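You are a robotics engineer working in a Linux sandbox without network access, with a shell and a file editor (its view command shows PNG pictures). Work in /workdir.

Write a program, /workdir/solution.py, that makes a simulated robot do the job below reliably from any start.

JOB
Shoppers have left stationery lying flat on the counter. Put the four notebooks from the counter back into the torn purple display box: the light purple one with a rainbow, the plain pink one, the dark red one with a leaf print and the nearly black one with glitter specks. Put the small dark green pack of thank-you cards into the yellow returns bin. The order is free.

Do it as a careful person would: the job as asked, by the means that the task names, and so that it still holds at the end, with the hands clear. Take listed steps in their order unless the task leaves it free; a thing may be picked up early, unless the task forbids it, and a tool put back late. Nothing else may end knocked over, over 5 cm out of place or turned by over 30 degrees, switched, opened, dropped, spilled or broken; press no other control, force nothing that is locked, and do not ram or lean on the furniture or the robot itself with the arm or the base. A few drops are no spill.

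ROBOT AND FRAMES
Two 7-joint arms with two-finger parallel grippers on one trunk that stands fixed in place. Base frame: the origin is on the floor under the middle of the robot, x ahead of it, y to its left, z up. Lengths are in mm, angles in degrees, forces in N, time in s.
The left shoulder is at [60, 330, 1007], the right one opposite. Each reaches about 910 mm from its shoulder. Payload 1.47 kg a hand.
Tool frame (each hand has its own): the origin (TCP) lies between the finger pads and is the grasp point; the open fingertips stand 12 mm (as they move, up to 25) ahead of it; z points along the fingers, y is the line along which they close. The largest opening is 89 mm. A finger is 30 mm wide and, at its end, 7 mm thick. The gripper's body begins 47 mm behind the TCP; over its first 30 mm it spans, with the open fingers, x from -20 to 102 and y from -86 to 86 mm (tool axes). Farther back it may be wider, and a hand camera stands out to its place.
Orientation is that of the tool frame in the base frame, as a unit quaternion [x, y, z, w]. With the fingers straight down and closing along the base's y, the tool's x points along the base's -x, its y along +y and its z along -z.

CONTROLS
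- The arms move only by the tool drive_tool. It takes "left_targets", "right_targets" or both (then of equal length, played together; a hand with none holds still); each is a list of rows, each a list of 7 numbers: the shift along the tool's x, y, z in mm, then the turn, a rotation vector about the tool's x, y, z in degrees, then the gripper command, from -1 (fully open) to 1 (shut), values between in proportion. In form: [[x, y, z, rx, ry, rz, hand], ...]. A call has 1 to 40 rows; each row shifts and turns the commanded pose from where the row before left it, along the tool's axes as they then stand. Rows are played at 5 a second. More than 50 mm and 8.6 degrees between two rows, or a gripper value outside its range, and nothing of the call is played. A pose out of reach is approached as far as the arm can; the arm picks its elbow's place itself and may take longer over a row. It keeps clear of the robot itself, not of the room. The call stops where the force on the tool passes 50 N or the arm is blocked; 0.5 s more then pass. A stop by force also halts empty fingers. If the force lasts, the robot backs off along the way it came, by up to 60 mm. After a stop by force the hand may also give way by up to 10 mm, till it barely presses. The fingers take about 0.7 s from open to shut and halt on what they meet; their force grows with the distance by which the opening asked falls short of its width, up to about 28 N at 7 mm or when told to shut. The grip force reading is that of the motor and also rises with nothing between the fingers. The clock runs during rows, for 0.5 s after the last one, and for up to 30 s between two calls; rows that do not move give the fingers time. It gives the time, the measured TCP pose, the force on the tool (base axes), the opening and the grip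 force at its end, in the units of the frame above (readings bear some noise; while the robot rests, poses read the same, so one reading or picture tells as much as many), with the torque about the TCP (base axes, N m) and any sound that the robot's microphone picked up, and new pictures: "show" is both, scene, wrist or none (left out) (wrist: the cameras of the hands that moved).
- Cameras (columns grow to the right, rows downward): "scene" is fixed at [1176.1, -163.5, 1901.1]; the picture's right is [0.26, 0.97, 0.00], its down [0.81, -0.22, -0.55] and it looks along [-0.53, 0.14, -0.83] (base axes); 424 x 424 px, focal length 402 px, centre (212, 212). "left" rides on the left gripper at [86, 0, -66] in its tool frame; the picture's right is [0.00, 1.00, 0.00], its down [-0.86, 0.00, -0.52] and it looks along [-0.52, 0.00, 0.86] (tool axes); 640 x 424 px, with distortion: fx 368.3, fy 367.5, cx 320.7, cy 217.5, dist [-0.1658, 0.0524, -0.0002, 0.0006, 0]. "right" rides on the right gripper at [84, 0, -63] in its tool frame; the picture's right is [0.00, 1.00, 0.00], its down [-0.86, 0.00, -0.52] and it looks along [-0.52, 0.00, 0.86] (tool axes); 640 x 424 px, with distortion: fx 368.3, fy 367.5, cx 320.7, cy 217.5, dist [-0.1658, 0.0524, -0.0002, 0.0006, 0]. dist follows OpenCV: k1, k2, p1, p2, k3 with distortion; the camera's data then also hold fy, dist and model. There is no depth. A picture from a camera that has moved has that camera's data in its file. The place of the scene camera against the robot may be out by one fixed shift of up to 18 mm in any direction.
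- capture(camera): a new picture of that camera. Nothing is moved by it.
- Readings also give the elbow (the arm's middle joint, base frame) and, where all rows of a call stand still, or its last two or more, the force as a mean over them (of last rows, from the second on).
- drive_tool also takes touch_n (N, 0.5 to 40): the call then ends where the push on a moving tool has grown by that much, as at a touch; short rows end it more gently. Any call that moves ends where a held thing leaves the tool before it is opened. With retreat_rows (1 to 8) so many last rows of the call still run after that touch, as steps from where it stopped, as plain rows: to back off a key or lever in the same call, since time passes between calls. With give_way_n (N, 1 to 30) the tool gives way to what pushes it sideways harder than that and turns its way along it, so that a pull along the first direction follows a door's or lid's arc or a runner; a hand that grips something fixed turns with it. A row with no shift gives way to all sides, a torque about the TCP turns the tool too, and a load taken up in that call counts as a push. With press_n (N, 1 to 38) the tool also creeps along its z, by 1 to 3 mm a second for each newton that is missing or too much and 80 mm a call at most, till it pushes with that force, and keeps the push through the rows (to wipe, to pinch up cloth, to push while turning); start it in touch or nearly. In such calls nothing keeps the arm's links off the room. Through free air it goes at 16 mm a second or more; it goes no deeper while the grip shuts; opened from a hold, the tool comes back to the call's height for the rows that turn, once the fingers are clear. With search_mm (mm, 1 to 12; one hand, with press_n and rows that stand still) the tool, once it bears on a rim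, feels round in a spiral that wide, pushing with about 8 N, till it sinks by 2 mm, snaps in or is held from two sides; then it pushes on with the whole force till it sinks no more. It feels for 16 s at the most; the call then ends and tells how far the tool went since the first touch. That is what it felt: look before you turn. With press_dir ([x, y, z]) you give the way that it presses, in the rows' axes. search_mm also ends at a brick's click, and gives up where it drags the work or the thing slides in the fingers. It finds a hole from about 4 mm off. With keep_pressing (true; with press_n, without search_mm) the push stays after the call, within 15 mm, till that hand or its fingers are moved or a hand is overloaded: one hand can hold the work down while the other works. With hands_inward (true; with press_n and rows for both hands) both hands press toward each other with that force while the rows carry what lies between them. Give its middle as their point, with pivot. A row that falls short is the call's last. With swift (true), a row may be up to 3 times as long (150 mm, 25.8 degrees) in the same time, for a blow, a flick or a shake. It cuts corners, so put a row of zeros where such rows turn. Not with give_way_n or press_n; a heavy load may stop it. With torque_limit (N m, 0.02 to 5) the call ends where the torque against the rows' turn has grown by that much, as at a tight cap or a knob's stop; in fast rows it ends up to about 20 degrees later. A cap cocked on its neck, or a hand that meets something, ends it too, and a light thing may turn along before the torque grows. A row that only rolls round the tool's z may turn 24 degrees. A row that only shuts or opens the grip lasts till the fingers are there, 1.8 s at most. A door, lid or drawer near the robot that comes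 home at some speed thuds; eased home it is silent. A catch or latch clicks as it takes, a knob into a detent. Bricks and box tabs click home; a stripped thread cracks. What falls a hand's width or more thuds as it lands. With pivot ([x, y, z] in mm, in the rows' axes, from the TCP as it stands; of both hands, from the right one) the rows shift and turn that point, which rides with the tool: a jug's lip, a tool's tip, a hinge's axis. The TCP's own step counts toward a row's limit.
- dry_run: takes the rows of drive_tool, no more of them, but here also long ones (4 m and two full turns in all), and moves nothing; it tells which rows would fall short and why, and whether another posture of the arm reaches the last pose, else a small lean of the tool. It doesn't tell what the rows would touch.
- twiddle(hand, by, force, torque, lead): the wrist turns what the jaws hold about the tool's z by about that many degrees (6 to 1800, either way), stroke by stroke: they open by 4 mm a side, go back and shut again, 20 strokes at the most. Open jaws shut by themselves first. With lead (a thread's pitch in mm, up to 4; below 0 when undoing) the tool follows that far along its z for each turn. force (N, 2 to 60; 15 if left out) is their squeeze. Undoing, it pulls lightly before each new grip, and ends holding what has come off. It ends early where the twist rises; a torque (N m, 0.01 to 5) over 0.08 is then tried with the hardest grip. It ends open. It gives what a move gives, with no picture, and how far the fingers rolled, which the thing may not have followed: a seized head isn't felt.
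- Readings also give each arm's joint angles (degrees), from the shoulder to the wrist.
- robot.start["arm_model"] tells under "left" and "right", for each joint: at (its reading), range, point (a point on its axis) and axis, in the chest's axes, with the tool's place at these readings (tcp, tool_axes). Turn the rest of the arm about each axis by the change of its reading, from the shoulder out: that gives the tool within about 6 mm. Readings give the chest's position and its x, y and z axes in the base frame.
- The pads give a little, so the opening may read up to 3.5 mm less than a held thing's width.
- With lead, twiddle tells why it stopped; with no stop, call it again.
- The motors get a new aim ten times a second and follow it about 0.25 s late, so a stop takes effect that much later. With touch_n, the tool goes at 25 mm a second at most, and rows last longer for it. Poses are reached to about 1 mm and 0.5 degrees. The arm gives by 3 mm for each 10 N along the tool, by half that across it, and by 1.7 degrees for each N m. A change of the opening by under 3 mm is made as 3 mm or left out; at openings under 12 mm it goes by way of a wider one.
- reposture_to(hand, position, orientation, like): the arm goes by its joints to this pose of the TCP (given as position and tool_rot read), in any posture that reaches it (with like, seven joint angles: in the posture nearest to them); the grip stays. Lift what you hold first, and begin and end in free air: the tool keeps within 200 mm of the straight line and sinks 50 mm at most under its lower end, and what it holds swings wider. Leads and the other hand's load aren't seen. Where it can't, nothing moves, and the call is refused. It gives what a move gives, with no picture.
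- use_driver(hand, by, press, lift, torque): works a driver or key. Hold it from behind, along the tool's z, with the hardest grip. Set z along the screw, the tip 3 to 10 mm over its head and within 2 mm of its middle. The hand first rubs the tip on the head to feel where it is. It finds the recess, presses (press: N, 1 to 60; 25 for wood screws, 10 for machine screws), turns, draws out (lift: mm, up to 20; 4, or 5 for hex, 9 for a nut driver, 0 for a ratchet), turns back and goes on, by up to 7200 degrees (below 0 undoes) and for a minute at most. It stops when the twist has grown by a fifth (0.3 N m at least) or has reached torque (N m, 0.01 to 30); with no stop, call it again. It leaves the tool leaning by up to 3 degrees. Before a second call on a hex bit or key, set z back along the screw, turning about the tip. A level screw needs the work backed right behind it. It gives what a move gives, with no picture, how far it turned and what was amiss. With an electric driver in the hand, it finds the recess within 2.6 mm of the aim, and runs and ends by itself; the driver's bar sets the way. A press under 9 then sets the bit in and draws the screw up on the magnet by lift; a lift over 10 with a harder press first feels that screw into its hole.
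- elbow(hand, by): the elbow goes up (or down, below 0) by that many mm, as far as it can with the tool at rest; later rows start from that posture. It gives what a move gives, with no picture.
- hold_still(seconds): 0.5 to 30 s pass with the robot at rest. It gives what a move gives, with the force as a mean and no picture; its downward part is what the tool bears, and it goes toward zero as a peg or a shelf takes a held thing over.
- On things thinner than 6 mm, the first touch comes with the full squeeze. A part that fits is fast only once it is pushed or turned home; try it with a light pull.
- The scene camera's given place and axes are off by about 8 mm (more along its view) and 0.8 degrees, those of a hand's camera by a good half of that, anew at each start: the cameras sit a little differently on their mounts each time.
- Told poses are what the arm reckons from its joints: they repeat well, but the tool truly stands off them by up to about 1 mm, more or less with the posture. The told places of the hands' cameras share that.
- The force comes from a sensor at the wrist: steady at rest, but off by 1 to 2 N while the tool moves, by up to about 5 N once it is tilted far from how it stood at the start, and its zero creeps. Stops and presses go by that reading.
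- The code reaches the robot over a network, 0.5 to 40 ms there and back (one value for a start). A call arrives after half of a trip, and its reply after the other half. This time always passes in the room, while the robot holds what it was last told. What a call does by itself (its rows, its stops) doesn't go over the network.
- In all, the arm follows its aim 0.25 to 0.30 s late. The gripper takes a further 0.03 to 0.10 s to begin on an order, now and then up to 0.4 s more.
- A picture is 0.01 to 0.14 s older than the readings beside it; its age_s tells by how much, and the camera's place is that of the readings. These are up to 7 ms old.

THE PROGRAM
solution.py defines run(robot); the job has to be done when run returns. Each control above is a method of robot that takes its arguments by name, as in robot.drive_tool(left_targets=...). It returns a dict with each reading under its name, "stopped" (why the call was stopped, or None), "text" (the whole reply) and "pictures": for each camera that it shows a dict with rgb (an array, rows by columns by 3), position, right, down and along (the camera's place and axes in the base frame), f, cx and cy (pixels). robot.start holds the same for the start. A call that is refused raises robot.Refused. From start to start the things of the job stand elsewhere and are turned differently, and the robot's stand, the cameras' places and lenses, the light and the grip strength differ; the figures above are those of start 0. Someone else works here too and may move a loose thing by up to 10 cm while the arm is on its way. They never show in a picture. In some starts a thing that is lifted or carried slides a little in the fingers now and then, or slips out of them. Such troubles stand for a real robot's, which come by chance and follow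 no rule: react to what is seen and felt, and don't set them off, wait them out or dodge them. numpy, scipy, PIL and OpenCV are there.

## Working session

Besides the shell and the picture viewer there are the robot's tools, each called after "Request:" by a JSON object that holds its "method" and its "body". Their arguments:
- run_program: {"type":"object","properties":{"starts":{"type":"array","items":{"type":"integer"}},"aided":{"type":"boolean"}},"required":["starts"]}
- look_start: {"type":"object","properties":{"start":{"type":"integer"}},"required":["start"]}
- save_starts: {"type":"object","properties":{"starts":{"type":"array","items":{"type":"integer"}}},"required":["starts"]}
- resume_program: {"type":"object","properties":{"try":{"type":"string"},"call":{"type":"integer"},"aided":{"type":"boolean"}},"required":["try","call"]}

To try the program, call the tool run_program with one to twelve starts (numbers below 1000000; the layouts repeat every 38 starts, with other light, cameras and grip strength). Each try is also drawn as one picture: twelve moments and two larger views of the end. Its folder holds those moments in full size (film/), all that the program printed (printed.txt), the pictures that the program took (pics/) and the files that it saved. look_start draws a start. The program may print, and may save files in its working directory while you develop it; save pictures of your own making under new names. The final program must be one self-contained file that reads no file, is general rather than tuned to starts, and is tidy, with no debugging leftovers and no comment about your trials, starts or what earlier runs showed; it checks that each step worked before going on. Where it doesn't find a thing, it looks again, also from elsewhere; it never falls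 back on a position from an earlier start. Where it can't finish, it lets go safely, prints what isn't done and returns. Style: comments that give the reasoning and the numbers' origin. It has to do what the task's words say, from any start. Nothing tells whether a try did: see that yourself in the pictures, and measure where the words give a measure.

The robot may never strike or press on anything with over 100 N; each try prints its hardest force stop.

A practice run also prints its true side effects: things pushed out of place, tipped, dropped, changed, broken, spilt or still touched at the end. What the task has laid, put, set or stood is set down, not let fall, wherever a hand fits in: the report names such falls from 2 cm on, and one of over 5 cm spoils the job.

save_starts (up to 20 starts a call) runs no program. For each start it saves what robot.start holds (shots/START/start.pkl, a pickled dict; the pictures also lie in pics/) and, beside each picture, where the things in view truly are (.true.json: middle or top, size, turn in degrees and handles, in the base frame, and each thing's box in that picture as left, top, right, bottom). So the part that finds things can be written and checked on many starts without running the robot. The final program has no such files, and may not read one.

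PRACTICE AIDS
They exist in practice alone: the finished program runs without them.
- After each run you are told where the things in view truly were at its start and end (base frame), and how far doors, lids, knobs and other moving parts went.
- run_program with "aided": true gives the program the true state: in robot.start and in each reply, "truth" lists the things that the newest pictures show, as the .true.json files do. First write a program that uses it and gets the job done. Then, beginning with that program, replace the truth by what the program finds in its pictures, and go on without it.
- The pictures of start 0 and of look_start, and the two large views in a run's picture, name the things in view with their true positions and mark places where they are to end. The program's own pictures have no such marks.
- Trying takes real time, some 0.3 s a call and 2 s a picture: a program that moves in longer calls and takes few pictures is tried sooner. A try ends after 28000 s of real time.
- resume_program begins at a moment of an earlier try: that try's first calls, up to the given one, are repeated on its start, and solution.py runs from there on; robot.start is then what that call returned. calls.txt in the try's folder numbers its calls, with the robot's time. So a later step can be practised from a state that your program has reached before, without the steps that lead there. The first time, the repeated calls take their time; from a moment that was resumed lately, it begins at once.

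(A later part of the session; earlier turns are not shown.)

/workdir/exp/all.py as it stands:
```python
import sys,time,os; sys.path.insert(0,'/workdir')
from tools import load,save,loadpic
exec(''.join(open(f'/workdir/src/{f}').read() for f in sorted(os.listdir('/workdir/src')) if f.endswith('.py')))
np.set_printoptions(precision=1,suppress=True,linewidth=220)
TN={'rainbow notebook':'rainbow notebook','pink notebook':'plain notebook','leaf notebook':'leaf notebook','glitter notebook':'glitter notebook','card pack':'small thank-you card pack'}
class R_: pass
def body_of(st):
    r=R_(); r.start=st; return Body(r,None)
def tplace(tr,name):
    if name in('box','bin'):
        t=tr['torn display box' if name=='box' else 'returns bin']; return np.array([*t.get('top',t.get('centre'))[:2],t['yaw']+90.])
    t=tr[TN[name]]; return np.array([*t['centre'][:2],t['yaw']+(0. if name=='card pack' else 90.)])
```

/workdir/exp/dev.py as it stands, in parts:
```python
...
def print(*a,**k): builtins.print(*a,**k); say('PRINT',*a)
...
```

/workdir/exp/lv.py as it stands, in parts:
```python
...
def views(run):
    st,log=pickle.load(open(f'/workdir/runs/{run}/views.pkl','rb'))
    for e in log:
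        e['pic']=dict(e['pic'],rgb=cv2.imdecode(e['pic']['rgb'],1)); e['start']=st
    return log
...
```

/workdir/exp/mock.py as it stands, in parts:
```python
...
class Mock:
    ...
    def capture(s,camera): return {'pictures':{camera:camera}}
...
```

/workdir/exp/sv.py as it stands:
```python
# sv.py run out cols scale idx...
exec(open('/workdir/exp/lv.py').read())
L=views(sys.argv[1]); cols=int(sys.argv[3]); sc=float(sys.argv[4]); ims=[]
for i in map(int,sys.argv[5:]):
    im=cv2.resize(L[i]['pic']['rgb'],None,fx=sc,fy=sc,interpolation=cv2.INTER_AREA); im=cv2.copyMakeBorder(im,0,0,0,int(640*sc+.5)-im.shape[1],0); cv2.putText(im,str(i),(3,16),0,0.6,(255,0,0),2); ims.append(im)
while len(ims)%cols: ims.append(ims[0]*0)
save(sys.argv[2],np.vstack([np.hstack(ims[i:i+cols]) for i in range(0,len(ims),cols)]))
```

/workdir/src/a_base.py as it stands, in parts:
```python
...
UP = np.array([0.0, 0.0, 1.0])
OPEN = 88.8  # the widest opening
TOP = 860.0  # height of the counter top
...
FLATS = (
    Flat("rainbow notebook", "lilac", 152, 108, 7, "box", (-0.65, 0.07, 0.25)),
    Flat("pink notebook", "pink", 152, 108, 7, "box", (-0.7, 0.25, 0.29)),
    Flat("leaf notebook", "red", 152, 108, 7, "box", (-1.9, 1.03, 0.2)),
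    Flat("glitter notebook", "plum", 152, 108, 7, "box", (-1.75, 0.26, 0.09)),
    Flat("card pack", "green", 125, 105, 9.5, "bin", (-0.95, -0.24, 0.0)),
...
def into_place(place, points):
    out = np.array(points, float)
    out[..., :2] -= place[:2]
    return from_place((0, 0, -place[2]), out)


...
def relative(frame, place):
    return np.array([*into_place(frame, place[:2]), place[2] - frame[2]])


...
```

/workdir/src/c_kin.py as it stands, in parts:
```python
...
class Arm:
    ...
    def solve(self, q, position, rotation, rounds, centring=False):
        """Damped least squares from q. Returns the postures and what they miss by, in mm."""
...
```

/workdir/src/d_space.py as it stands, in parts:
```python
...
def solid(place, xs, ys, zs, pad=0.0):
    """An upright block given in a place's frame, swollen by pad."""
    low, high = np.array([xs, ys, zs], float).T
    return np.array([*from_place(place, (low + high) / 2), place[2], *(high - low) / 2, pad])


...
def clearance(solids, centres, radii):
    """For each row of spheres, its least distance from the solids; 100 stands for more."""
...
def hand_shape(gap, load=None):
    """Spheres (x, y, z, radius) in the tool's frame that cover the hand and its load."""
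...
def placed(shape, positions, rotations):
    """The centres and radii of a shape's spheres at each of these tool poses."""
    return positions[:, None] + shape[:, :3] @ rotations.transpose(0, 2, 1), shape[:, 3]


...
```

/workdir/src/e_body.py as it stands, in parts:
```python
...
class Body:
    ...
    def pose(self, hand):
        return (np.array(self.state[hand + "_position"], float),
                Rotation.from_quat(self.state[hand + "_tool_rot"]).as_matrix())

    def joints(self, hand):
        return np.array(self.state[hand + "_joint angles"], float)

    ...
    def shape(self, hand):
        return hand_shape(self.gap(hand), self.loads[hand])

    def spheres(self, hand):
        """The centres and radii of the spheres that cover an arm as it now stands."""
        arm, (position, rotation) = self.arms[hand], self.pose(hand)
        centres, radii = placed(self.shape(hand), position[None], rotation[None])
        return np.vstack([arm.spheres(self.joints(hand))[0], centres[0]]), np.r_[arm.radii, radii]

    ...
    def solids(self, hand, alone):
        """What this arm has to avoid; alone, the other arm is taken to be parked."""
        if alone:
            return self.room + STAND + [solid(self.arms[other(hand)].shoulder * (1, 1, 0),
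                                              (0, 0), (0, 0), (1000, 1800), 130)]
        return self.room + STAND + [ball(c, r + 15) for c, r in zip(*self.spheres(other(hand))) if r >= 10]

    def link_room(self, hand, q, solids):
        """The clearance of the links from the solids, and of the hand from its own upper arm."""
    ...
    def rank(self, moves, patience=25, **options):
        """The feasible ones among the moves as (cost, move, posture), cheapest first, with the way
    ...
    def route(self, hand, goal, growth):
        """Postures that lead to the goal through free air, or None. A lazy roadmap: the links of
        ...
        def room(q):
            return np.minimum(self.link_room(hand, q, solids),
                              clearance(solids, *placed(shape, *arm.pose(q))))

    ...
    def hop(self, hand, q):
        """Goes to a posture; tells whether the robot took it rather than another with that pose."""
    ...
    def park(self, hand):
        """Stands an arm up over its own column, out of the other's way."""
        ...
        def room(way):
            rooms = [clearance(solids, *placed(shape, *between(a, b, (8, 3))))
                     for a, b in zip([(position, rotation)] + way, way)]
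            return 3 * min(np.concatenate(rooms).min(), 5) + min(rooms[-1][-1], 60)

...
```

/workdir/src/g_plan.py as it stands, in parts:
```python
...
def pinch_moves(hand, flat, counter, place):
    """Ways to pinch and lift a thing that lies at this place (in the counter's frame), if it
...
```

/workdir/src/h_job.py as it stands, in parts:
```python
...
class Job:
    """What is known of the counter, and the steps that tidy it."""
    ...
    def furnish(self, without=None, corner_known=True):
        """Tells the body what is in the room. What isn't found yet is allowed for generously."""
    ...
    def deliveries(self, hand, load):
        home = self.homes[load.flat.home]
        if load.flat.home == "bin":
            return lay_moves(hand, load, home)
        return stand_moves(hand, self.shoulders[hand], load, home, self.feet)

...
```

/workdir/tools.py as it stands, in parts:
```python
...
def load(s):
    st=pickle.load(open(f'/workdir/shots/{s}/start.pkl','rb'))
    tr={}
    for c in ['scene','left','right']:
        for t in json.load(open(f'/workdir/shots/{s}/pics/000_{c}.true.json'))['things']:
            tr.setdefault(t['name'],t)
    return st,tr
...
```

```bash
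cd /workdir && grep -h "hop deviates\|REFUSED" runs/0{14,15,21}*/log.txt | cut -d']' -f2- | cut -c1-190 | sort | uniq -c | sort -rn | head -40; grep -n "" runs/021_start12/calls.txt | sed -n '139,143p' | cut -c1-260
```

```text
      1  REFUSED reposture_to it found no way there; nothing moved
      1    hop deviates right [ 25.3  54.9 -37.2 116.5  15.7 -67.4 114.6] [  31.3    0.1  -30.2    1.3 -179.1  111.9 -166.2] 5.1s
      1    hop deviates right [ -67.9   51.8   48.8  152.   -37.9  -73.6 -124.7] [-21.8  30.7  20.1   5.   10.3  18.5 -36.8] 3.0s
      1    hop deviates left [ 68.9  -7.6 -11.7 123.9 -31.1 104.  -35.2] [ -0.7   3.    6.7   3.3   0.   -0.6 -29.1] 3.0s
      1    hop deviates left [ 104.5   88.9 -113.2   83.8   21.1  104.1   13.4] [  4.7 -17.1  15.5   0.6 -16.5  -3.6  13.9] 2.1s
      1    hop deviates left [  76.3   78.9 -131.6   95.4   66.8   98.3    6.3] [ 18.2 -25.   16.2   2.9 -28.6 -22.4  13.9] 1.7s
      1    REFUSED no route left [  4.9 -54.1  -5.5 145.2  -4.4  88.8 -43. ] [118.   -3.2 132.  154.5  27.6 112.  -81.6]
139:139 269.1 s drive_tool
140:140 272.8 s reposture_to
141:141 274.9 s reposture_to
142:142 276.0 s hold_still
143:143 277.1 s drive_tool
```

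```bash
cd /workdir && OMP_NUM_THREADS=1 python3 exp/sv.py 021_start6 /workdir/o.png 2 0.8 16 17; grep -n "" runs/021_start6/calls.txt | sed -n '57,62p' | cut -c1-200
```

```text
57:57 104.8 s drive_tool
58:58 107.5 s drive_tool
59:59 109.9 s drive_tool
60:60 112.0 s drive_tool
61:61 113.8 s drive_tool
62:62 113.8 s capture
```

View /workdir/o.png

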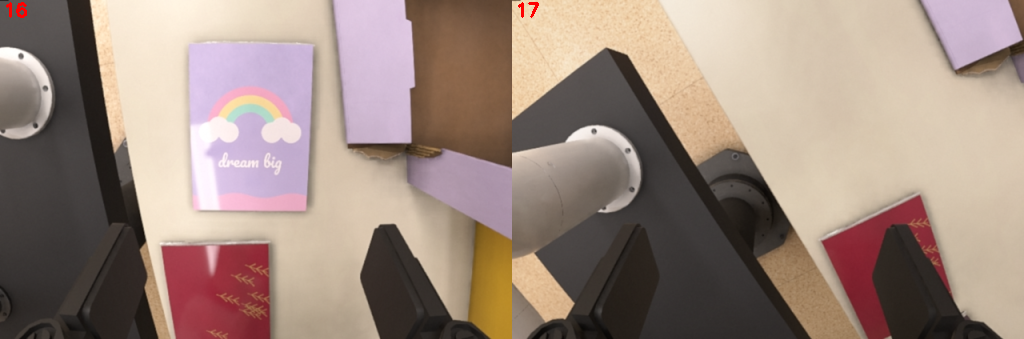

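```bash
cd /workdir && cat > solution.py <<'EOF'
import numpy as np
def run(robot):
    s=robot.start
    print([ (h,np.round(s[h+'_position']).tolist(),np.round(s[h+'_tool_rot'],3).tolist()) for h in ('right',)])
    for c in ('right','scene'):
        r=robot.capture(camera=c)
        print([(t['name'],t.get('centre'),t['yaw']) for t in r['truth'] if 'rain' in t['name']])
EOF
```

```text
(no output)
```

Request:
{"method": "resume_program", "body": {"try": "021_start6", "call": 58, "aided": true}}

```text
start 6: the program ran to its end; ended at 108 s after 2 calls; force stops 0; side effects: notebook is still touched; picture: runs/022_start6/film.png
truly, at the start (base frame, mm): rainbow notebook middle [390.0, 249.0, 863.0], turned -6.0 degrees; torn display box top [611.0, 310.0, 863.0], turned -90.0 degrees; plain notebook middle [352.0, 438.0, 863.0], turned -120.0 degrees; leaf notebook middle [337.0, 64.0, 863.0], turned -4.0 degrees; glitter notebook middle [359.0, -123.0, 863.0], turned 13.0 degrees; small thank-you card pack middle [347.0, -483.0, 865.0], turned 8.0 degrees; returns bin middle [714.0, 53.0, 902.0], turned 3.0 degrees; price checker switch middle [556.0, -113.0, 899.0], turned to 12.0 degrees (shut -12.0, open 12.0); void key middle [556.0, -190.0, 898.0], slid to -0.0 (shut 0.0, open 3.0); clear key middle [556.0, -250.0, 898.0], slid to -0.0 (shut 0.0, open 3.0)
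truly, at the end (base frame, mm): rainbow notebook middle [331.0, 251.0, 863.0], turned -7.0 degrees; torn display box top [611.0, 311.0, 863.0], turned -90.0 degrees; plain notebook middle [607.0, 405.0, 937.0], turned -177.0 degrees; leaf notebook middle [337.0, 64.0, 863.0], turned -4.0 degrees; glitter notebook middle [359.0, -123.0, 863.0], turned 13.0 degrees; small thank-you card pack middle [347.0, -483.0, 865.0], turned 8.0 degrees; returns bin middle [714.0, 53.0, 902.0], turned 3.0 degrees; torn box flap middle [505.0, 302.0, 870.0], turned to -0.0 degrees (shut 88.0, open 0.0); torn display box middle [610.0, 310.0, 944.0], turned -90.0 degrees; top stock chest drawer middle [594.0, 290.0, 744.0], slid to 0.0 (shut 0.0, open 615.0); second stock chest drawer middle [594.0, 290.0, 608.0], slid to 0.0 (shut 0.0, open 615.0); mint lip balm middle [780.0, 345.0, 880.0], turned -89.0 degrees; lip balm tray middle [780.0, 340.0, 890.0], turned -90.0 degrees; lemon lip balm middle [780.0, 447.0, 880.0], turned -89.0 degrees; price checker switch middle [556.0, -113.0, 899.0], turned to 12.0 degrees (shut -12.0, open 12.0)
truly, parts that move: price checker switch turns from -12 (shut) to 12 (open) degrees: 12 at the start, 12 to 12 on the way, 12 at the end; void key slides from 0 (shut) to 3 (open) mm: -0 at the start, -0 to -0 on the way, -0 at the end; clear key slides from 0 (shut) to 3 (open) mm: -0 at the start, -0 to -0 on the way, -0 at the end; torn box flap turns from 88 (shut) to 0 (open) degrees: -0 at the start, -0 to -0 on the way, -0 at the end; top stock chest drawer slides from 0 (shut) to 615 (open) mm: 0 at the start, 0 to 0 on the way, 0 at the end; second stock chest drawer slides from 0 (shut) to 615 (open) mm: 0 at the start, 0 to 0 on the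 way, 0 at the end
[('right', [400.0, 302.0, 884.0], [0.741, 0.653, 0.116, -0.105])]
[('rainbow notebook', [331.0, 251.0, 863.0], -7.0)]
[('rainbow notebook', [331.0, 251.0, 863.0], -7.0)]
```

```bash
cd /workdir && cat > /tmp/t.py <<'EOF'
exec(open('/workdir/exp/lv.py').read())
L=views('021_start12'); e=L[31]
r=R_(); r.start=e['start']; j=Job(r); b=j.body; b.state=dict(e['state']); j.counter=e['counter']; j.homes=e['homes']; j.furnish()
print(j.counter,relative(j.counter,j.homes['box']))
f=FLATS[2]; j.feet={1:47,-1:47}
m=[m for m in pinch_moves('left',f,j.counter,np.array([22.3,-362.2,62.2])) if m.detail[0].aside<0][0]
arm=b.arms['left']; q=np.array([b.joints('left')])
for s in m.steps:
    q,_=arm.solve(q,s[0],s[1],10)
p,R=arm.pose(q); b.state['left_joint angles']=q[0]; b.state['left_position']=p[0]; b.state['left_tool_rot']=Rotation.from_matrix(R[0]).as_quat(); b.state['left_finger_gap']=7; b.loads['left']=m.detail[0]
print(q)
for c,mv,g in b.rank(j.deliveries('left',m.detail[0]))[:3]:
    rt=b.route('left',g,0.7); print(round(c),mv.cost,g,rt and len(rt))
    if rt:
        qq=np.vstack([np.linspace(a,c,5) for a,c in zip([q[0]]+rt,rt)]); p,R=arm.pose(qq); print((into_place(j.counter,p+R@m.detail[0].middle)-UP*TOP).astype(int).tolist())
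EOF
OMP_NUM_THREADS=1 python3 /tmp/t.py; grep -h "begin ->" runs/0{14,15,21}*/log.txt | python3 -c "
import sys,re,numpy as np
Q=np.array([[float(x) for x in re.search(r'q \[(.*?)\]',l)[1].split()] for l in sys.stdin]); np.set_printoptions(precision=0,suppress=True)
print(len(Q)); print(np.percentile(Q,(0,2,50,98,100),axis=0)); print(Q[Q[:,5]<-15])"; ls runs/021_start12/film
```

```text
[217.  584.6   0.1] [ 303.9 -194.5   -7.5]
[[ 28.1  28.1  56.9 132.5 -43.4 128.1 -92.4]]
373 0.0 [ -95.9   83.   147.7  123.8  -43.1  129.  -138.2] 3
[[77, -362, 83], [75, -357, 91], [76, -349, 105], [79, -336, 126], [82, -315, 153], [82, -315, 153], [86, -294, 136], [88, -273, 124], [88, -253, 119], [88, -232, 120], [88, -232, 120], [95, -222, 125], [102, -208, 135], [108, -191, 150], [110, -169, 171]]
426 100.0 [ -64.6   51.   124.7   75.4  -52.1  125.9 -151.2] 3
[[77, -362, 83], [77, -369, 75], [79, -378, 71], [83, -389, 72], [90, -399, 79], [90, -399, 79], [104, -436, 101], [121, -466, 145], [137, -482, 212], [144, -478, 297], [144, -478, 297], [196, -432, 301], [240, -374, 300], [276, -306, 292], [299, -231, 278]]
430 60.0 [ -98.8   86.3  145.3  129.5  -44.9  126.4 -139.2] 5
[[77, -362, 83], [81, -361, 81], [84, -360, 78], [87, -359, 76], [91, -357, 74], [91, -357, 74], [79, -383, 76], [73, -402, 92], [75, -410, 122], [84, -401, 163], [84, -401, 163], [84, -380, 152], [84, -365, 146], [86, -355, 145], [93, -347, 149], [93, -347, 149], [92, -316, 147], [90, -286, 143], [85, -256, 137], [79, -228, 129], [79, -228, 129], [87, -216, 128], [96, -202, 130], [104, -186, 134], [110, -169, 141]]
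571
[[-140.  -69. -140.   35. -163.  -55. -162.]
 [ -84.  -53. -119.   47.  -93.   35. -129.]
 [  28.   -4.   -5.  104.   -2.   82.    4.]
 [  93.   61.   70.  143.   58.  130.  128.]
 [ 112.   82.  140.  157.  106.  154.  144.]]
[[ -90.   82.   69.  157.  -28.  -55. -162.]]
00_0s.png
01_79s.png
02_198s.png
03_375s.png
04_525s.png
05_561s.png
06_607s.png
07_646s.png
08_671s.png
09_687s.png
10_698s.png
11_721s.png
```

```bash
cd /workdir && cat > solution.py <<'EOF'
import numpy as np
def run(robot):
    s=robot.start
    print([ (h,np.round(s[h+'_position']).tolist(),np.round(s[h+'_tool_rot'],3).tolist(),np.round(s[h+'_joint angles']).tolist()) for h in ('left',)])
    robot.capture(camera='scene'); robot.capture(camera='left')
EOF
```

```text
(no output)
```

Request:
{"method": "resume_program", "body": {"try": "021_start12", "call": 140}}

```text
start 12: the program ran to its end; ended at 273 s after 2 calls; force stops 0; side effects: notebook is still touched; picture: runs/023_start12/film.png
truly, at the start (base frame, mm): rainbow notebook middle [310.0, 270.0, 863.0], turned -90.0 degrees; torn display box top [522.0, 395.0, 863.0], turned -100.0 degrees; plain notebook middle [282.0, 412.0, 863.0], turned 84.0 degrees; leaf notebook middle [271.0, 99.0, 863.0], turned -178.0 degrees; glitter notebook middle [377.0, -75.0, 863.0], turned 93.0 degrees; small thank-you card pack middle [316.0, -439.0, 865.0], turned -110.0 degrees; returns bin middle [560.0, 97.0, 902.0], turned -1.0 degrees; price checker switch middle [506.0, -63.0, 899.0], turned to 12.0 degrees (shut -12.0, open 12.0); void key middle [506.0, -140.0, 898.0], slid to -0.0 (shut 0.0, open 3.0); clear key middle [506.0, -200.0, 898.0], slid to -0.0 (shut 0.0, open 3.0); torn display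 box middle [521.0, 395.0, 944.0], turned -100.0 degrees; torn box flap middle [416.0, 404.0, 870.0], turned to -0.0 degrees (shut 88.0, open 0.0)
truly, at the end (base frame, mm): rainbow notebook middle [534.0, 488.0, 937.0], turned 174.0 degrees; torn display box top [522.0, 395.0, 863.0], turned -99.0 degrees; plain notebook middle [499.0, 298.0, 937.0], turned -8.0 degrees; leaf notebook middle [292.0, 248.0, 961.0], turned -160.0 degrees; glitter notebook middle [377.0, -75.0, 863.0], turned 93.0 degrees; small thank-you card pack middle [316.0, -439.0, 865.0], turned -110.0 degrees; returns bin middle [560.0, 97.0, 902.0], turned -1.0 degrees; torn box flap middle [416.0, 404.0, 870.0], turned to -0.0 degrees (shut 88.0, open 0.0); price checker switch middle [506.0, -63.0, 899.0], turned to 12.0 degrees (shut -12.0, open 12.0); torn display box middle [521.0, 395.0, 944.0], turned -99.0 degrees; top stock chest drawer middle [544.0, 340.0, 744.0], slid to 0.0 (shut 0.0, open 615.0); void key middle [506.0, -140.0, 898.0], slid to -0.0 (shut 0.0, open 3.0)
truly, parts that move: price checker switch turns from -12 (shut) to 12 (open) degrees: 12 at the start, 12 to 12 on the way, 12 at the end; void key slides from 0 (shut) to 3 (open) mm: -0 at the start, -0 to -0 on the way, -0 at the end; clear key slides from 0 (shut) to 3 (open) mm: -0 at the start, -0 to -0 on the way, -0 at the end; torn box flap turns from 88 (shut) to 0 (open) degrees: -0 at the start, -0 to -0 on the way, -0 at the end; top stock chest drawer slides from 0 (shut) to 615 (open) mm: 0 at the start, 0 to 0 on the way, 0 at the end
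[('left', [264.0, 179.0, 974.0], [-0.286, 0.802, 0.476, 0.219], [18.0, 1.0, 47.0, 128.0, -28.0, 109.0, -70.0])]
```

Request:
{"method": "resume_program", "body": {"try": "021_start12", "call": 141}}

```text
start 12: the program ran to its end; ended at 275 s after 2 calls; force stops 0; side effects: notebook is still touched; picture: runs/024_start12/film.png
truly, at the start (base frame, mm): rainbow notebook middle [310.0, 270.0, 863.0], turned -90.0 degrees; torn display box top [522.0, 395.0, 863.0], turned -100.0 degrees; plain notebook middle [282.0, 412.0, 863.0], turned 84.0 degrees; leaf notebook middle [271.0, 99.0, 863.0], turned -178.0 degrees; glitter notebook middle [377.0, -75.0, 863.0], turned 93.0 degrees; small thank-you card pack middle [316.0, -439.0, 865.0], turned -110.0 degrees; returns bin middle [560.0, 97.0, 902.0], turned -1.0 degrees; price checker switch middle [506.0, -63.0, 899.0], turned to 12.0 degrees (shut -12.0, open 12.0); void key middle [506.0, -140.0, 898.0], slid to -0.0 (shut 0.0, open 3.0); clear key middle [506.0, -200.0, 898.0], slid to -0.0 (shut 0.0, open 3.0); torn display box middle [521.0, 395.0, 944.0], turned -100.0 degrees; torn box flap middle [416.0, 404.0, 870.0], turned to -0.0 degrees (shut 88.0, open 0.0)
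truly, at the end (base frame, mm): rainbow notebook middle [534.0, 488.0, 937.0], turned 174.0 degrees; torn display box top [522.0, 395.0, 863.0], turned -99.0 degrees; plain notebook middle [499.0, 298.0, 937.0], turned -8.0 degrees; leaf notebook middle [307.0, 381.0, 992.0], turned -70.0 degrees; glitter notebook middle [377.0, -75.0, 863.0], turned 93.0 degrees; small thank-you card pack middle [316.0, -439.0, 865.0], turned -110.0 degrees; returns bin middle [560.0, 97.0, 902.0], turned -1.0 degrees; torn box flap middle [416.0, 404.0, 870.0], turned to -0.0 degrees (shut 88.0, open 0.0); torn display box middle [521.0, 395.0, 944.0], turned -99.0 degrees; mint lip balm middle [730.0, 395.0, 880.0], turned -89.0 degrees; lip balm tray middle [730.0, 390.0, 890.0], turned -90.0 degrees; price checker switch middle [506.0, -63.0, 899.0], turned to 12.0 degrees (shut -12.0, open 12.0); lemon lip balm middle [730.0, 497.0, 880.0], turned -89.0 degrees
truly, parts that move: price checker switch turns from -12 (shut) to 12 (open) degrees: 12 at the start, 12 to 12 on the way, 12 at the end; void key slides from 0 (shut) to 3 (open) mm: -0 at the start, -0 to -0 on the way, -0 at the end; clear key slides from 0 (shut) to 3 (open) mm: -0 at the start, -0 to -0 on the way, -0 at the end; torn box flap turns from 88 (shut) to 0 (open) degrees: -0 at the start, -0 to -0 on the way, -0 at the end; top stock chest drawer slides from 0 (shut) to 615 (open) mm: 0 at the start, 0 to 0 on the way, 0 at the end
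[('left', [333.0, 320.0, 1027.0], [0.782, -0.541, -0.269, -0.156], [15.0, -20.0, 7.0, 130.0, -22.0, 98.0, -46.0])]
```

```bash
cd /workdir && ls runs/024_start12/pics runs/023_start12/pics; cat runs/024_start12/calls.txt | tail -4; python3 -c "
import cv2,glob,numpy as np
ims=[cv2.imread(f) for r in('023','024') for f in sorted(glob.glob(f'/workdir/runs/{r}_start12/pics/*.png'))[-2:]]
cv2.imwrite('/workdir/o.png',np.vstack([np.hstack(ims[:2]),np.hstack(ims[2:])]))"
```

```text
runs/023_start12/pics:
166_scene.json
166_scene.png
167_left.json
167_left.png

runs/024_start12/pics:
168_scene.json
168_scene.png
169_left.json
169_left.png
140 272.8 s reposture_to
141 274.5 s reposture_to
142 274.5 s capture
143 274.6 s capture
```

View /workdir/o.png

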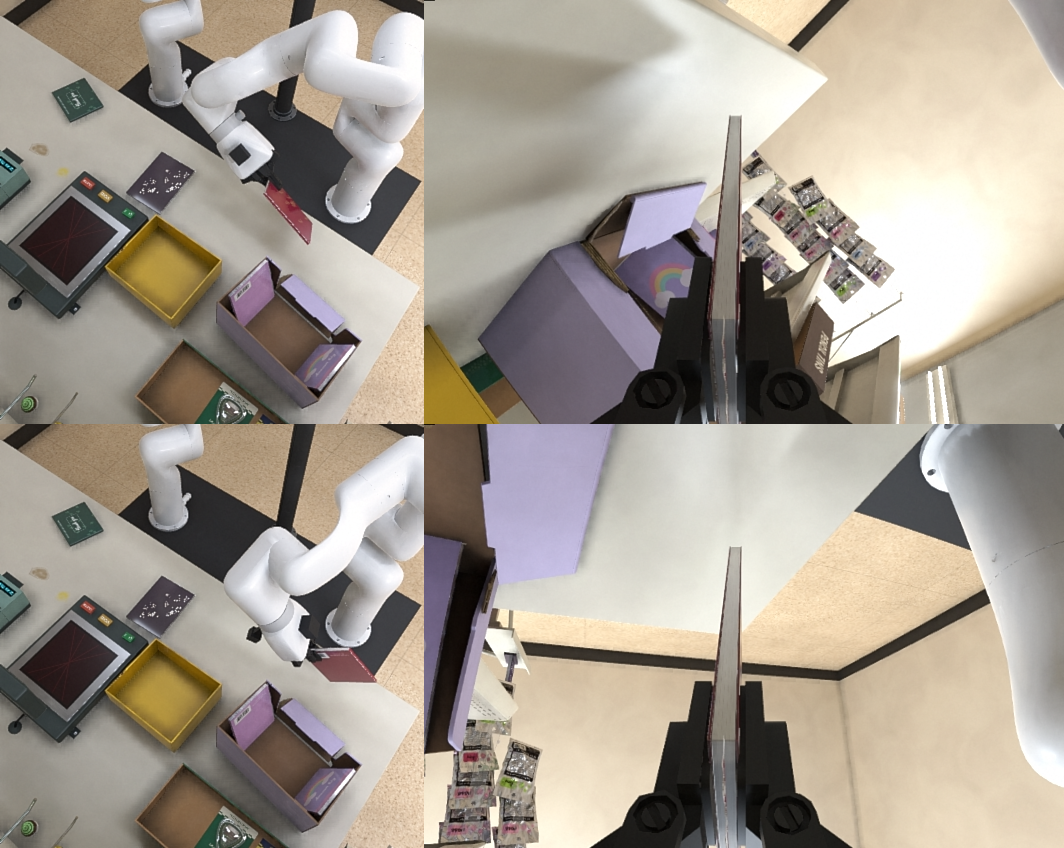

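```bash
cd /workdir && cat > /tmp/t.py <<'EOF'
import glob,re
for d in sorted(glob.glob('/workdir/runs/0[12][451]_*')):
    try: L=open(d+'/log.txt').read().split('\n')
    except OSError: continue
    C=[l.split() for l in open(d+'/calls.txt')]
    for i,l in enumerate(L):
        m=re.search(r'PRINT (\w+ \w+): the .* is not in the (\w+)',l)
        if not m: continue
        k=max(j for j in range(i) if '] pinch' in L[j]); st=[x for x in L[k-3:k] if 'see '+m[1] in x]
        call=[x for x in L[k:i] if re.search('] (stand|lay)',x)]
        nxt=next((x for x in L[i:] if 'see '+m[1] in x and 'NONE' not in x),'lost')
        seq=''
        if call:
            n=int(call[0].split()[-1]); seq=' '.join(f'{c[3][:4]}@{float(c[1])-float(C[n-1][1]):.1f}' for c in C[n:n+5] if len(c)>3).split('hold')[0]
        print(d.split('/')[-1],m[1][:4],m[2],'from',st and st[-1].split('] [')[-1],'to',nxt.split('] [')[-1],seq,'thud'*any('SOUND' in x for x in L[k:i]))
EOF
python3 /tmp/t.py
```

```text
015_start1 rain right from   32.3 -478.5   45.6] to  143.5 -328.9  100.7] repo@3.7  
015_start4 pink left from  26.4 -91.9 120.3] to  126.7 -133.2   87.2] repo@5.5 repo@8.4 repo@10.6  
015_start5 rain right from   31.8 -510.3   44.7] to   55.8 -409.6    7.5] repo@4.3  
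015_start5 rain right from   33.7 -508.8   44.4] to  146.2 -324.6   99. ] repo@3.7  
015_start5 rain right from   32.5 -508.5   44.4] to  142.2 -375.4   78.2] repo@3.7  
021_start12 leaf left from   22.3 -362.2   62.2] to lost repo@3.7 repo@5.8  thud
021_start12 glit left from   27.3 -359.2   58.8] to   53.2 -347.2   63.2] repo@4.4  
021_start12 Not  box from [] to lost repo@3.8 repo@5.5 repo@7.3 dry_@7.4 capt@7.4 
021_start13 card right from   24.4 -869.    29.7] to   334.9 -1380.4     0.3]  thud
021_start13 Not  bin from [] to lost  thud
021_start14 leaf left from   26.8 -451.1  120.3] to  166.6 -324.4   98.5] repo@3.9 repo@5.9 repo@7.3 repo@8.5 dry_@8.7 
021_start6 Not  box from [] to lost repo@3.0 repo@4.6 repo@6.5 dry_@6.5 capt@6.6 
021_start8 leaf left from   26.  -300.3   59.1] to   66.1 -221.5   91.1] repo@3.0  
021_start8 card right from    26.1 -1021.4   134.7] to lost repo@3.5 repo@4.9 repo@6.5 dry_@6.5 capt@6.6 
```

```bash
cd /workdir && for i in 2 3 4 5; do echo "--- x$i"; head -c 1500 exp/x$i.py; done; for r in 016 017 018 019 020; do echo "== $r"; grep -v "^truly" runs/${r}_*/printed.txt | head -12 | cut -c1-160; done
```

```text
--- x2


# experiment: resumed while holding; go to the delivery start in small hops with pictures
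import pickle
np.set_printoptions(precision=1, suppress=True, linewidth=220)
def run(robot):
    st,log=pickle.load(open('/workdir/runs/015_start5/views.pkl','rb')); e=log[21]
    robot.start.setdefault('arm_model',st['arm_model'])
    job=Job(robot); b=job.body; job.counter=e['counter']; job.homes=e['homes']; job.furnish(); job.feet={1:63,-1:63}
    h='right'; b.loads[h]=Load(FLATS[0],32,-29); b.asked[h]=0
    r=robot.hold_still(seconds=1); print(r[h+'_force'],r[h+'_torque'],r[h+'_grip_force'],b.gap(h),b.joints(h))
    route=[np.array([-14.1,-15.3,-10.2,134.7,32.3,105.9,68.1]),np.array([0.4,-37.4,17.5,132.4,10.6,83.8,10.5])][1:]
    ims=[]
    for a,c in zip([b.joints(h)]+route,route):
        for g in np.linspace(a,c,3)[1:]:
            t=b.state['clock']
            try: b.hop(h,g)
            except Trouble as x: print(x,b.pose(h)[0],b.joints(h),g,b.state['text'][:600]); break
            p,R=b.pose(h); print('%.1f'%(b.state['clock']-t),b.joints(h)-g,p,'x',R[2,0].round(2),'y',R[2,1].round(2),'z',R[2,2].round(2),b.state[h+'_force'],b.state[h+'_torque'],b.gap(h))
            #ims.append(cv2.resize(robot.capture(camera=h)['pictures'][h]['rgb'],(320,212)))
    return
    while len(ims)%4: ims.append(ims[0]*0)
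    cv2.imwrite('/workdir/tmp/o.png',np.vstack([np.hstack(ims[i:i+4]) for i in range(0,len(ims),4)])[...,::-1])
--- x3


np.set_printoptions(precision=1, suppress=True, linewidth=220)
def run(robot):
    s=robot.start; print(s['text'][:900])
    a=[robot.capture(camera=c)['pictures'][c]['rgb'] for c in ('scene','right')]
    cv2.imwrite('/workdir/tmp/o.png',np.hstack(a+[cv2.imread('/workdir/runs/015_start5/film/06_197s.png')[:424,:,::-1]])[...,::-1])
--- x4


import pickle
np.set_printoptions(precision=1, suppress=True, linewidth=220)
def run(robot):
    st,log=pickle.load(open('/workdir/runs/015_start5/views.pkl','rb')); e=log[21]
    job=Job(robot); b=job.body; job.counter=e['counter']; job.homes=e['homes']; job.furnish(); job.feet={1:63,-1:63}
    h='right'; b.loads[h]=Load(FLATS[0],32,-29); b.asked[h]=0
    q0=b.joints(h); q1=np.array([-9.4, -31.6, -0.3, 137.2, 33.1, 102.8, 44.5]); ims=[]
    Q=np.linspace(q0,q1,15); print(clearance([solid(job.counter,*FURNITURE[0])],*placed(b.shape(h),*b.arms[h].pose(Q))))
    for g in [None,q1,q0,q1,q0,q1,q0,q1,q0,q1,q0,q1]:
        t=b.state['clock']
        try: g is None or b.hop(h,g)
        except Trouble as x: print(x,b.joints(h)); break
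        print('%.1f'%(b.state['clock']-t),end=' ')
        ims.append(robot.capture(camera=h)['pictures'][h]['rgb'][:,260:400])
    cv2.imwrite('/workdir/tmp/o.png',np.hstack(ims)[...,::-1])
--- x5


import pickle
np.set_printoptions(precision=1, suppress=True, linewidth=220)
def run(robot):
    st,log=pickle.load(open('/workdir/runs/014_start3/views.pkl','rb')); e=log[16]
    job=Job(robot); b=job.body; job.counter=e['counter']; job.homes=e['homes']; job.furnish(); job.feet={1:47,-1:63}
    h='left'; b.loads[h]=Load(FLATS[0],32,-29); b.asked[h]=0
    q0=b.joints(h); _,m,q=b.rank(job.deliveries(h,b.loads[h]))[0]
    route=b.route(h,q,0.7,job.over_counter); q1=route[0]; print(q0,np.array(route)); ims=[]
    for g in [None]+[q1,q0]*7:
        t=b.state['clock']
        try: g is None or b.hop(h,g)
        except Trouble as x: print(x,b.joints(h)); break
        print('%.1f'%(b.state['clock']-t),end=' ')
        if g is None or g is q0: ims.append(robot.capture(camera=h)['pictures'][h]['rgb'][:,260:400])
    cv2.imwrite('/workdir/tmp/o.png',np.hstack(ims)[...,::-1])
== 016
[0.0, -0.3, -1.0] [-0.03, 0.01, 0.02] 28.2 6.8 [-55.2  16.8 -48.3 138.9  38.7 121.3  97.8]
route [[-14.1 -15.3 -10.2 134.7  32.3 105.9  68.1]
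 [  0.4 -37.4  17.5 132.4  10.6  83.8  10.5]]
4.9 [ 0.2 -0.1 -0.3  0.2  0.  -0.1  0. ] [ 268.7 -417.8  978.6] x -0.49 y 0.84 z -0.21 [0.0, -0.2, -1.1] [-0.01, 0.0, -0.04] 6.8
1.1 [-0.6  0.   0.8 -0.2 -0.2  0.1 -0.1] [ 305.3 -288.4 1015.7] x -0.71 y 0.43 z -0.55 [0.3, -0.3, -1.2] [0.0, 0.02, -0.03] 6.8
1.2 [-0.1 -0.3  0.1  0.3 -0.1 -0.1 -0. ] [ 309.6 -265.5 1016.7] x -0.62 y 0.1 z -0.78 [0.0, 0.4, -1.2] [-0.04, 0.0, -0.02] 6.8
1.1 [ 0.2 -0.2 -0.3  0.1 -0.1 -0.1 -0.1] [ 321.3 -240.4 1031.8] x -0.33 y -0.08 z -0.94 [0.1, 0.3, -0.9] [-0.07, -0.02, -0.02] 6.8
1.9 [ 0.   0.  -0.1  0.  -0.1 -0.   0.1] [ 332.  -204.6 1061.7] x -0.0 y 0.0 z -1.0 [0.1, 0.2, -1.3] [-0.04, 0.01, -0.01] 6.8
== 017
[-0.1, -0.3, -1.0] [-0.03, 0.0, 0.01] 28.2 6.8 [-55.2  16.8 -48.3 138.9  38.7 121.3  97.8]
3.2 [ 0.3  0.2 -0.2 -0.2 -0.1  0.  -0.4] [ 284.7 -388.   970.4] x -0.73 y 0.36 z -0.57 [0.1, -0.1, -0.9] [-0.04, 0.0, -0.04] 6.8
1.9 [ 0.3  0.1 -0.2  0.   0.  -0.1  0.1] [ 331.9 -203.  1061.9] x 0.0 y -0.0 z -1.0 [0.2, 0.4, -0.8] [-0.07, 0.0, 0.0] 6.8
== 018
clock: 197.5
left_position: [220.2, 237.8, 1724.7]
left_tool_rot: [0.671, -0.18, 0.694, 0.186]
left_force: [-0.2, -0.2, -0.1]
left_torque: [-0.02, 0.0, 0.06]
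left_finger_gap: 88.8
left_grip_force: 0.0
left_joint angles: [28.5, -27.9, -0.2, 45.7, 1.8, 70.2, -0.7]
left_elbow: [-19.0, 372.9, 1291.0]
right_position: [283.2, -225.7, 1053.4]
right_tool_rot: [0.824, -0.429, -0.31, -0.202]
right_force: [0.2, 0.1, -1.4]
== 019
[41.7 42.  49.2 59.2 63.2 64.7 69.9 76.6 81.2 79.5 77.9 76.4 75.2 74.3 73.8]
0.0 2.3 the rainbow notebook is not in the right hand [-40.3  -2.1 -35.6 138.6  34.1 111.6 100.4]
== 020
[  51.1   16.6   36.6  136.1  -39.7  120.2 -100.8] [[ 25.1 -10.9   8.5 125.7 -30.6  98.5 -19.3]
 [ 25.3 -30.   -8.5 128.8  -4.3  80.9  21. ]]
0.0 3.8 2.5 2.5 2.5 2.5 2.7 2.5 2.5 2.5 2.5 2.6 2.5 2.5 2.5 
```

```bash
cd /workdir && cat > exp/x6.py <<'EOF'


import pickle
np.set_printoptions(precision=0, suppress=True, linewidth=220)
def run(robot):
    st,log=pickle.load(open('/workdir/runs/021_start7/views.pkl','rb')); e=log[12]
    job=Job(robot); b=job.body; job.counter=e['counter']; job.homes=e['homes']; job.furnish()
    b.room.append(solid(job.counter,(-60,760),(-2000,0),(0,TOP+200)))
    b.park('left'); h='right'; arm=b.arms[h]; rg=np.random.default_rng(1); out=[]
    print(arm.low,arm.high)
    for it in range(420):
        now=b.joints(h)
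        Q=np.clip(now+rg.normal(0,(16,16,16,16,25,25,30),(200,7)),arm.low+12,arm.high-12)
        Q=np.clip(Q,[-150,-75,-150,0,-170,-90,-170],[150,100,150,175,170,170,170])
        sol=b.solids(h,False); sh=b.shape(h)
        ok=np.ones(len(Q),bool)
        for t in (.5,1):
            q=now+(Q-now)*t; ok&=np.minimum(b.link_room(h,q,sol),clearance(sol,*placed(sh,*arm.pose(q))))>(15 if t==1 else 5)
        if not ok.any(): ok[:]=True
        Q=Q[ok]
        aim=[(5,-70),(5,-45),(5,150),(3,160),(1,85),(5,-60),(1,-65)][(it//20)%7]
        g=Q[np.argsort(abs(Q[:,aim[0]]-aim[1]))[rg.integers(max(1,len(Q)//3))]]
        try: b.hop(h,g); d=b.joints(h)-g
        except robot.Refused as x: d=np.full(7,999.)
        except Trouble as x: d=np.full(7,888.)
        out.append((now,g,d))
    pickle.dump(out,open('hops.pkl','wb'))
EOF
cat src/*.py exp/x6.py > solution.py
```

```text
(no output)
```

Request:
{"method": "resume_program", "body": {"try": "021_start7", "call": 15}}

```text
start 7: the program ran to its end; ended at 740 s after 421 calls; force stops 0; side effects: none; picture: runs/025_start7/film.png
truly, at the start (base frame, mm): rainbow notebook middle [339.0, 129.0, 863.0], turned -31.0 degrees; torn display box top [611.0, 210.0, 863.0], turned -90.0 degrees; plain notebook middle [343.0, 359.0, 863.0], turned -67.0 degrees; leaf notebook middle [370.0, -40.0, 863.0], turned -90.0 degrees; glitter notebook middle [370.0, -190.0, 863.0], turned -90.0 degrees; small thank-you card pack middle [509.0, -538.0, 865.0], turned 140.0 degrees; returns bin middle [561.0, -47.0, 902.0], turned -93.0 degrees; torn box flap middle [505.0, 202.0, 870.0], turned to -0.0 degrees (shut 88.0, open 0.0); torn display box middle [610.0, 210.0, 944.0], turned -90.0 degrees
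truly, at the end (base frame, mm): rainbow notebook middle [339.0, 129.0, 863.0], turned -31.0 degrees; torn display box top [611.0, 210.0, 863.0], turned -90.0 degrees; plain notebook middle [343.0, 359.0, 863.0], turned -67.0 degrees; leaf notebook middle [370.0, -40.0, 863.0], turned -90.0 degrees; glitter notebook middle [370.0, -190.0, 863.0], turned -90.0 degrees; small thank-you card pack middle [509.0, -538.0, 865.0], turned 140.0 degrees; returns bin middle [561.0, -47.0, 902.0], turned -93.0 degrees
truly, parts that move: torn box flap turns from 88 (shut) to 0 (open) degrees: -0 at the start, -0 to -0 on the way, -0 at the end; price checker switch turns from -12 (shut) to 12 (open) degrees: 12 at the start, 12 to 12 on the way, 12 at the end; void key slides from 0 (shut) to 3 (open) mm: -0 at the start, -0 to -0 on the way, -0 at the end; clear key slides from 0 (shut) to 3 (open) mm: -0 at the start, -0 to -0 on the way, -0 at the end; print key slides from 0 (shut) to 3 (open) mm: -0 at the start, -0 to -0 on the way, -0 at the end; label printer lid turns from 0 (shut) to 110 (open) degrees: -0 at the start, -0 to -0 on the way, -0 at the end; right counter cupboard door turns from 0 (shut) to 108 (open) degrees: 0 at the start, 0 to 0 on the way, 0 at the end
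[-175. -116. -175.   -3. -175.  -95. -175.] [175. 118. 175. 181. 175. 178. 175.]
```

```bash
cd /workdir && cat > /tmp/t.py <<'EOF'
exec(open('/workdir/exp/lv.py').read())
np.set_printoptions(precision=0)
O=pickle.load(open('runs/025_start7/hops.pkl','rb')); G=np.array([o[1] for o in O]); D=np.array([o[2] for o in O]); m=abs(D).max(1)
print([(t,int((m>t).sum())) for t in (2,5,14,40,90,800)])
print(np.percentile(G,(0,5,50,95,100),axis=0))
st,_=load(7); arm=body_of(st).arms['right']
def selfroom(q):
    c=arm.spheres(q); p,R=arm.pose(q); h,r=placed(hand_shape(OPEN),p,R); k=arm.links==4; k&=arm.radii==52
    return (np.linalg.norm(h[:,:,None]-c[:,None,k],axis=-1)-r[:,None]-52).min((1,2))
S=selfroom(G)
for i in np.where(m>12)[0][:45]: print(i,G[i],D[i],'self %.0f'%S[i])
for lo in range(-90,0,15): k=(G[:,5]>=lo)&(G[:,5]<lo+15); print(lo,k.sum(),(m[k]>12).sum(),end='; ')
EOF
OMP_NUM_THREADS=1 python3 /tmp/t.py
```

```text
[(2, 227), (5, 77), (14, 28), (40, 22), (90, 17), (800, 15)]
[[-150.  -75. -150.    9. -163.  -83. -163.]
 [-150.  -75. -138.    9. -162.  -81. -163.]
 [ -49.  -33.  -56.   97.   -1.  -35.  -27.]
 [  41.   87.   52.  169.  123.  153.  137.]
 [ 123.  100.   99.  169.  163.  166.  163.]]
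6 [ 25. -74. -51.  34. -72. -69.  81.] [999. 999. 999. 999. 999. 999. 999.] self 54
11 [ 21. -75. -36.  97. -45. -80.  47.] [999. 999. 999. 999. 999. 999. 999.] self 41
20 [-27. -48.  82.  27. -20. -63. 106.] [999. 999. 999. 999. 999. 999. 999.] self 60
22 [  2. -55.  62.  67.  41. -49. 155.] [  83.   37.  -12.   21. -216.  112. -229.] self 75
32 [  68.  -75.  -18.   49. -117.  -44. -134.] [999. 999. 999. 999. 999. 999. 999.] self 79
64 [ -33.  -48.  -67.  108. -155.   49.  -38.] [-16.  23.   0.  -3.   3. -10.  24.] self 113
69 [ -47.  -75.  -21.  162. -161.  103. -104.] [ -71.   42.   43.  -14.  209. -194.  237.] self 76
114 [-146.   55. -120.   73.   -4.  -65. -121.] [  6.  -9.  12.   1.  -8.   1. -13.] self 58
132 [-104.  -70.   -6.   24.   71.   26. -159.] [  3.   6.  13. -10. -23.   0.  10.] self 117
186 [-79. -48. -36.  68. 129. 128. 114.] [999. 999. 999. 999. 999. 999. 999.] self 50
211 [  1. -74. -13. 165. 131.  35. -91.] [999. 999. 999. 999. 999. 999. 999.] self 112
253 [-134.   33. -138.   95.   23.  -66. -163.] [999. 999. 999. 999. 999. 999. 999.] self 58
255 [-106.   34. -126.  109.   65.  -61. -110.] [999. 999. 999. 999. 999. 999. 999.] self 62
270 [ -30.  -73. -104.  105.  109.  107. -131.] [999. 999. 999. 999. 999. 999. 999.] self 74
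275 [ -53.  -71.  -76.  111.  113.  166. -163.] [999. 999. 999. 999. 999. 999. 999.] self -23
305 [-30. -74. -53. 134.  10. -53.  91.] [-9. 12. -6.  0. -9.  2. 21.] self 70
320 [  -1.  -54.  -78.   70. -146.  -10.  148.] [ -2.  17. -24.  12.  73. -18. -52.] self 105
345 [ -28.   36. -150.  160. -115.  166.   62.] [999. 999. 999. 999. 999. 999. 999.] self 2
353 [ -53.   49.  -48.  153. -107.  153.   24.] [999. 999. 999. 999. 999. 999. 999.] self 28
360 [-119.   77.  -53.  133.  -90.  157.  -38.] [999. 999. 999. 999. 999. 999. 999.] self 20
363 [-141.   80. -125.  159. -125.  166.  -49.] [999. 999. 999. 999. 999. 999. 999.] self 8
364 [-119.   88. -114.  169.  -94.  118.  -62.] [  7. -14.  -4.   0.  -6.  15.  -2.] self 61
368 [-116.   81. -104.  169.  -67.  132.  -23.] [999. 999. 999. 999. 999. 999. 999.] self 52
371 [ -76.   88. -128.  165. -112.   90.  -61.] [ 14. -15.  -5.   1.  -9.  18.  -7.] self 88
373 [ -90.   82. -133.  147. -163.   69.  -53.] [ 19. -17.  -6.   1.  -8.   6. -20.] self 103
376 [ -91.   93. -150.  132. -163.   27.  -71.] [ 79. -35. -16.   9.   9.  35. -82.] self 113
391 [ -15.  -50.  -89.   47. -135.  -53.  -54.] [ 24.  20. -78.   2.  63. -25.  -8.] self 71
392 [  15.  -41. -150.   73.  -42.  -47.  -86.] [-22. -30.  67.  15.  18.  20. -76.] self 76
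412 [  7. -71. -40.  12. 103. -19.  63.] [-18.  14. -65.  33.  37.  23.  36.] self 98
-90 34 1; -75 80 5; -60 63 4; -45 42 1; -30 15 1; -15 9 1; 
```

```bash
cd /workdir && grep -A32 -m1 "is not in the" runs/021_start14/log.txt | grep -v "edge\|begin" | cut -c1-130 | head -16; echo ...; grep -A12 "leaf notebook is not to be" runs/021_start14/log.txt | grep "leaf" | cut -c1-130|head -3; echo; grep -A4 -m1 "see leaf.*166.6" runs/021_start14/log.txt | cut -c1-130; echo; for n in 12 14; do grep -B5 "no arm has" runs/021_start$n/log.txt | cut -c1-170; done
```

```text
[172|248] PRINT leaf notebook: the leaf notebook is not in the left hand
[172|248] recover call 104
[175|259] is_home leaf notebook call 107
[175|259] find_home box call 107
[189|269]   see box [24] [567.5 226.3  47.2]
[189|270]   inside leaf notebook 24 False
[189|270] find_home box call 113
[192|273]   see box [26] [568.  220.8  48.2]
[192|274]   inside leaf notebook 26 False
[192|274] find leaf notebook call 117
[192|275]   see glitter notebook [28] [ 708.3 -215.9  209.6] [ 126.1 -641.1  164.7]
[192|275]   see card pack [28] [ 846.2 -329.9  181.5] [ 143.2 -819.2  136.6]
[192|276]   see glitter notebook [29] [ 708.3 -215.9  209.6] [ 126.1 -641.1  164.7]
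[192|276]   see card pack [29] [ 846.2 -329.9  181.5] [ 143.2 -819.2  136.6]
[195|279]   see pink notebook [30] [291.6 125.2 182.7] [  71.8 -105.3  137.8]
[200|284]   MOVED glitter notebook [31] [ 12.2 -21.2] 0
...
[207|295] PRINT leaf notebook: the leaf notebook is not to be seen on the counter

[385|531]   see leaf notebook [58] [514.5  38.  143.4] [ 166.6 -324.4   98.5]
[385|531]   MOVED card pack [58] [-540.1  266.9] -44
[385|531]   see card pack [58] [ 846.  -330.2  181.5] [ 141.3 -819.2  136.6]
[387|533]   begin -> left cost 0 q [103.5  43.6 -82.2  83.7  12.3  84.5  82.3] 
[387|534]   MOVED leaf notebook [59] [  6.9 -25.3] 0

[136|217]   glide press_n  off [ 2.6 -1.6 -0.7] F [0.5, -2.8, 7.3] gap 89.3
[139|221]   see rainbow notebook [21] [262.2 358.4 135.4] [  41.1 -226.3  135.3]
[139|221]   edge 0.0
[139|221] pinch rainbow notebook call 77
[139|231]   REFUSED no route left [  4.9 -54.1  -5.5 145.2  -4.4  88.8 -43. ] [118.   -3.2 132.  154.5  27.6 112.  -81.6]
[139|231] PRINT rainbow notebook: no arm has a way to do this step
[364|499]   begin -> left cost 0 q [ 102.    57.6 -120.1  102.3   40.6   78.1   17.5] 
[365|500]   see box [48] [570.  229.8  48.7]
[365|501]   inside pink notebook 48 True
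[365|503] put_away card pack call 222
[365|504] slide card pack call 222
[365|505] PRINT card pack: no arm has a way to do this step
[365|505] recover call 222
[372|512] find card pack call 224
[372|512] PRINT card pack: no arm has a way to do this step
```

```bash
cd /workdir && grep "MOVED card" runs/021_start14/log.txt | head -3; OMP_NUM_THREADS=1 python3 exp/sv.py 021_start14 /workdir/o.png 3 0.75 24 26 28 30 31 34
```

```text
[200|284]   MOVED card pack [31] [ 11.7 -20.7] -1
[207|294]   MOVED card pack [34] [ 532.3 -244. ] 44
[385|531]   MOVED card pack [58] [-540.1  266.9] -44
```

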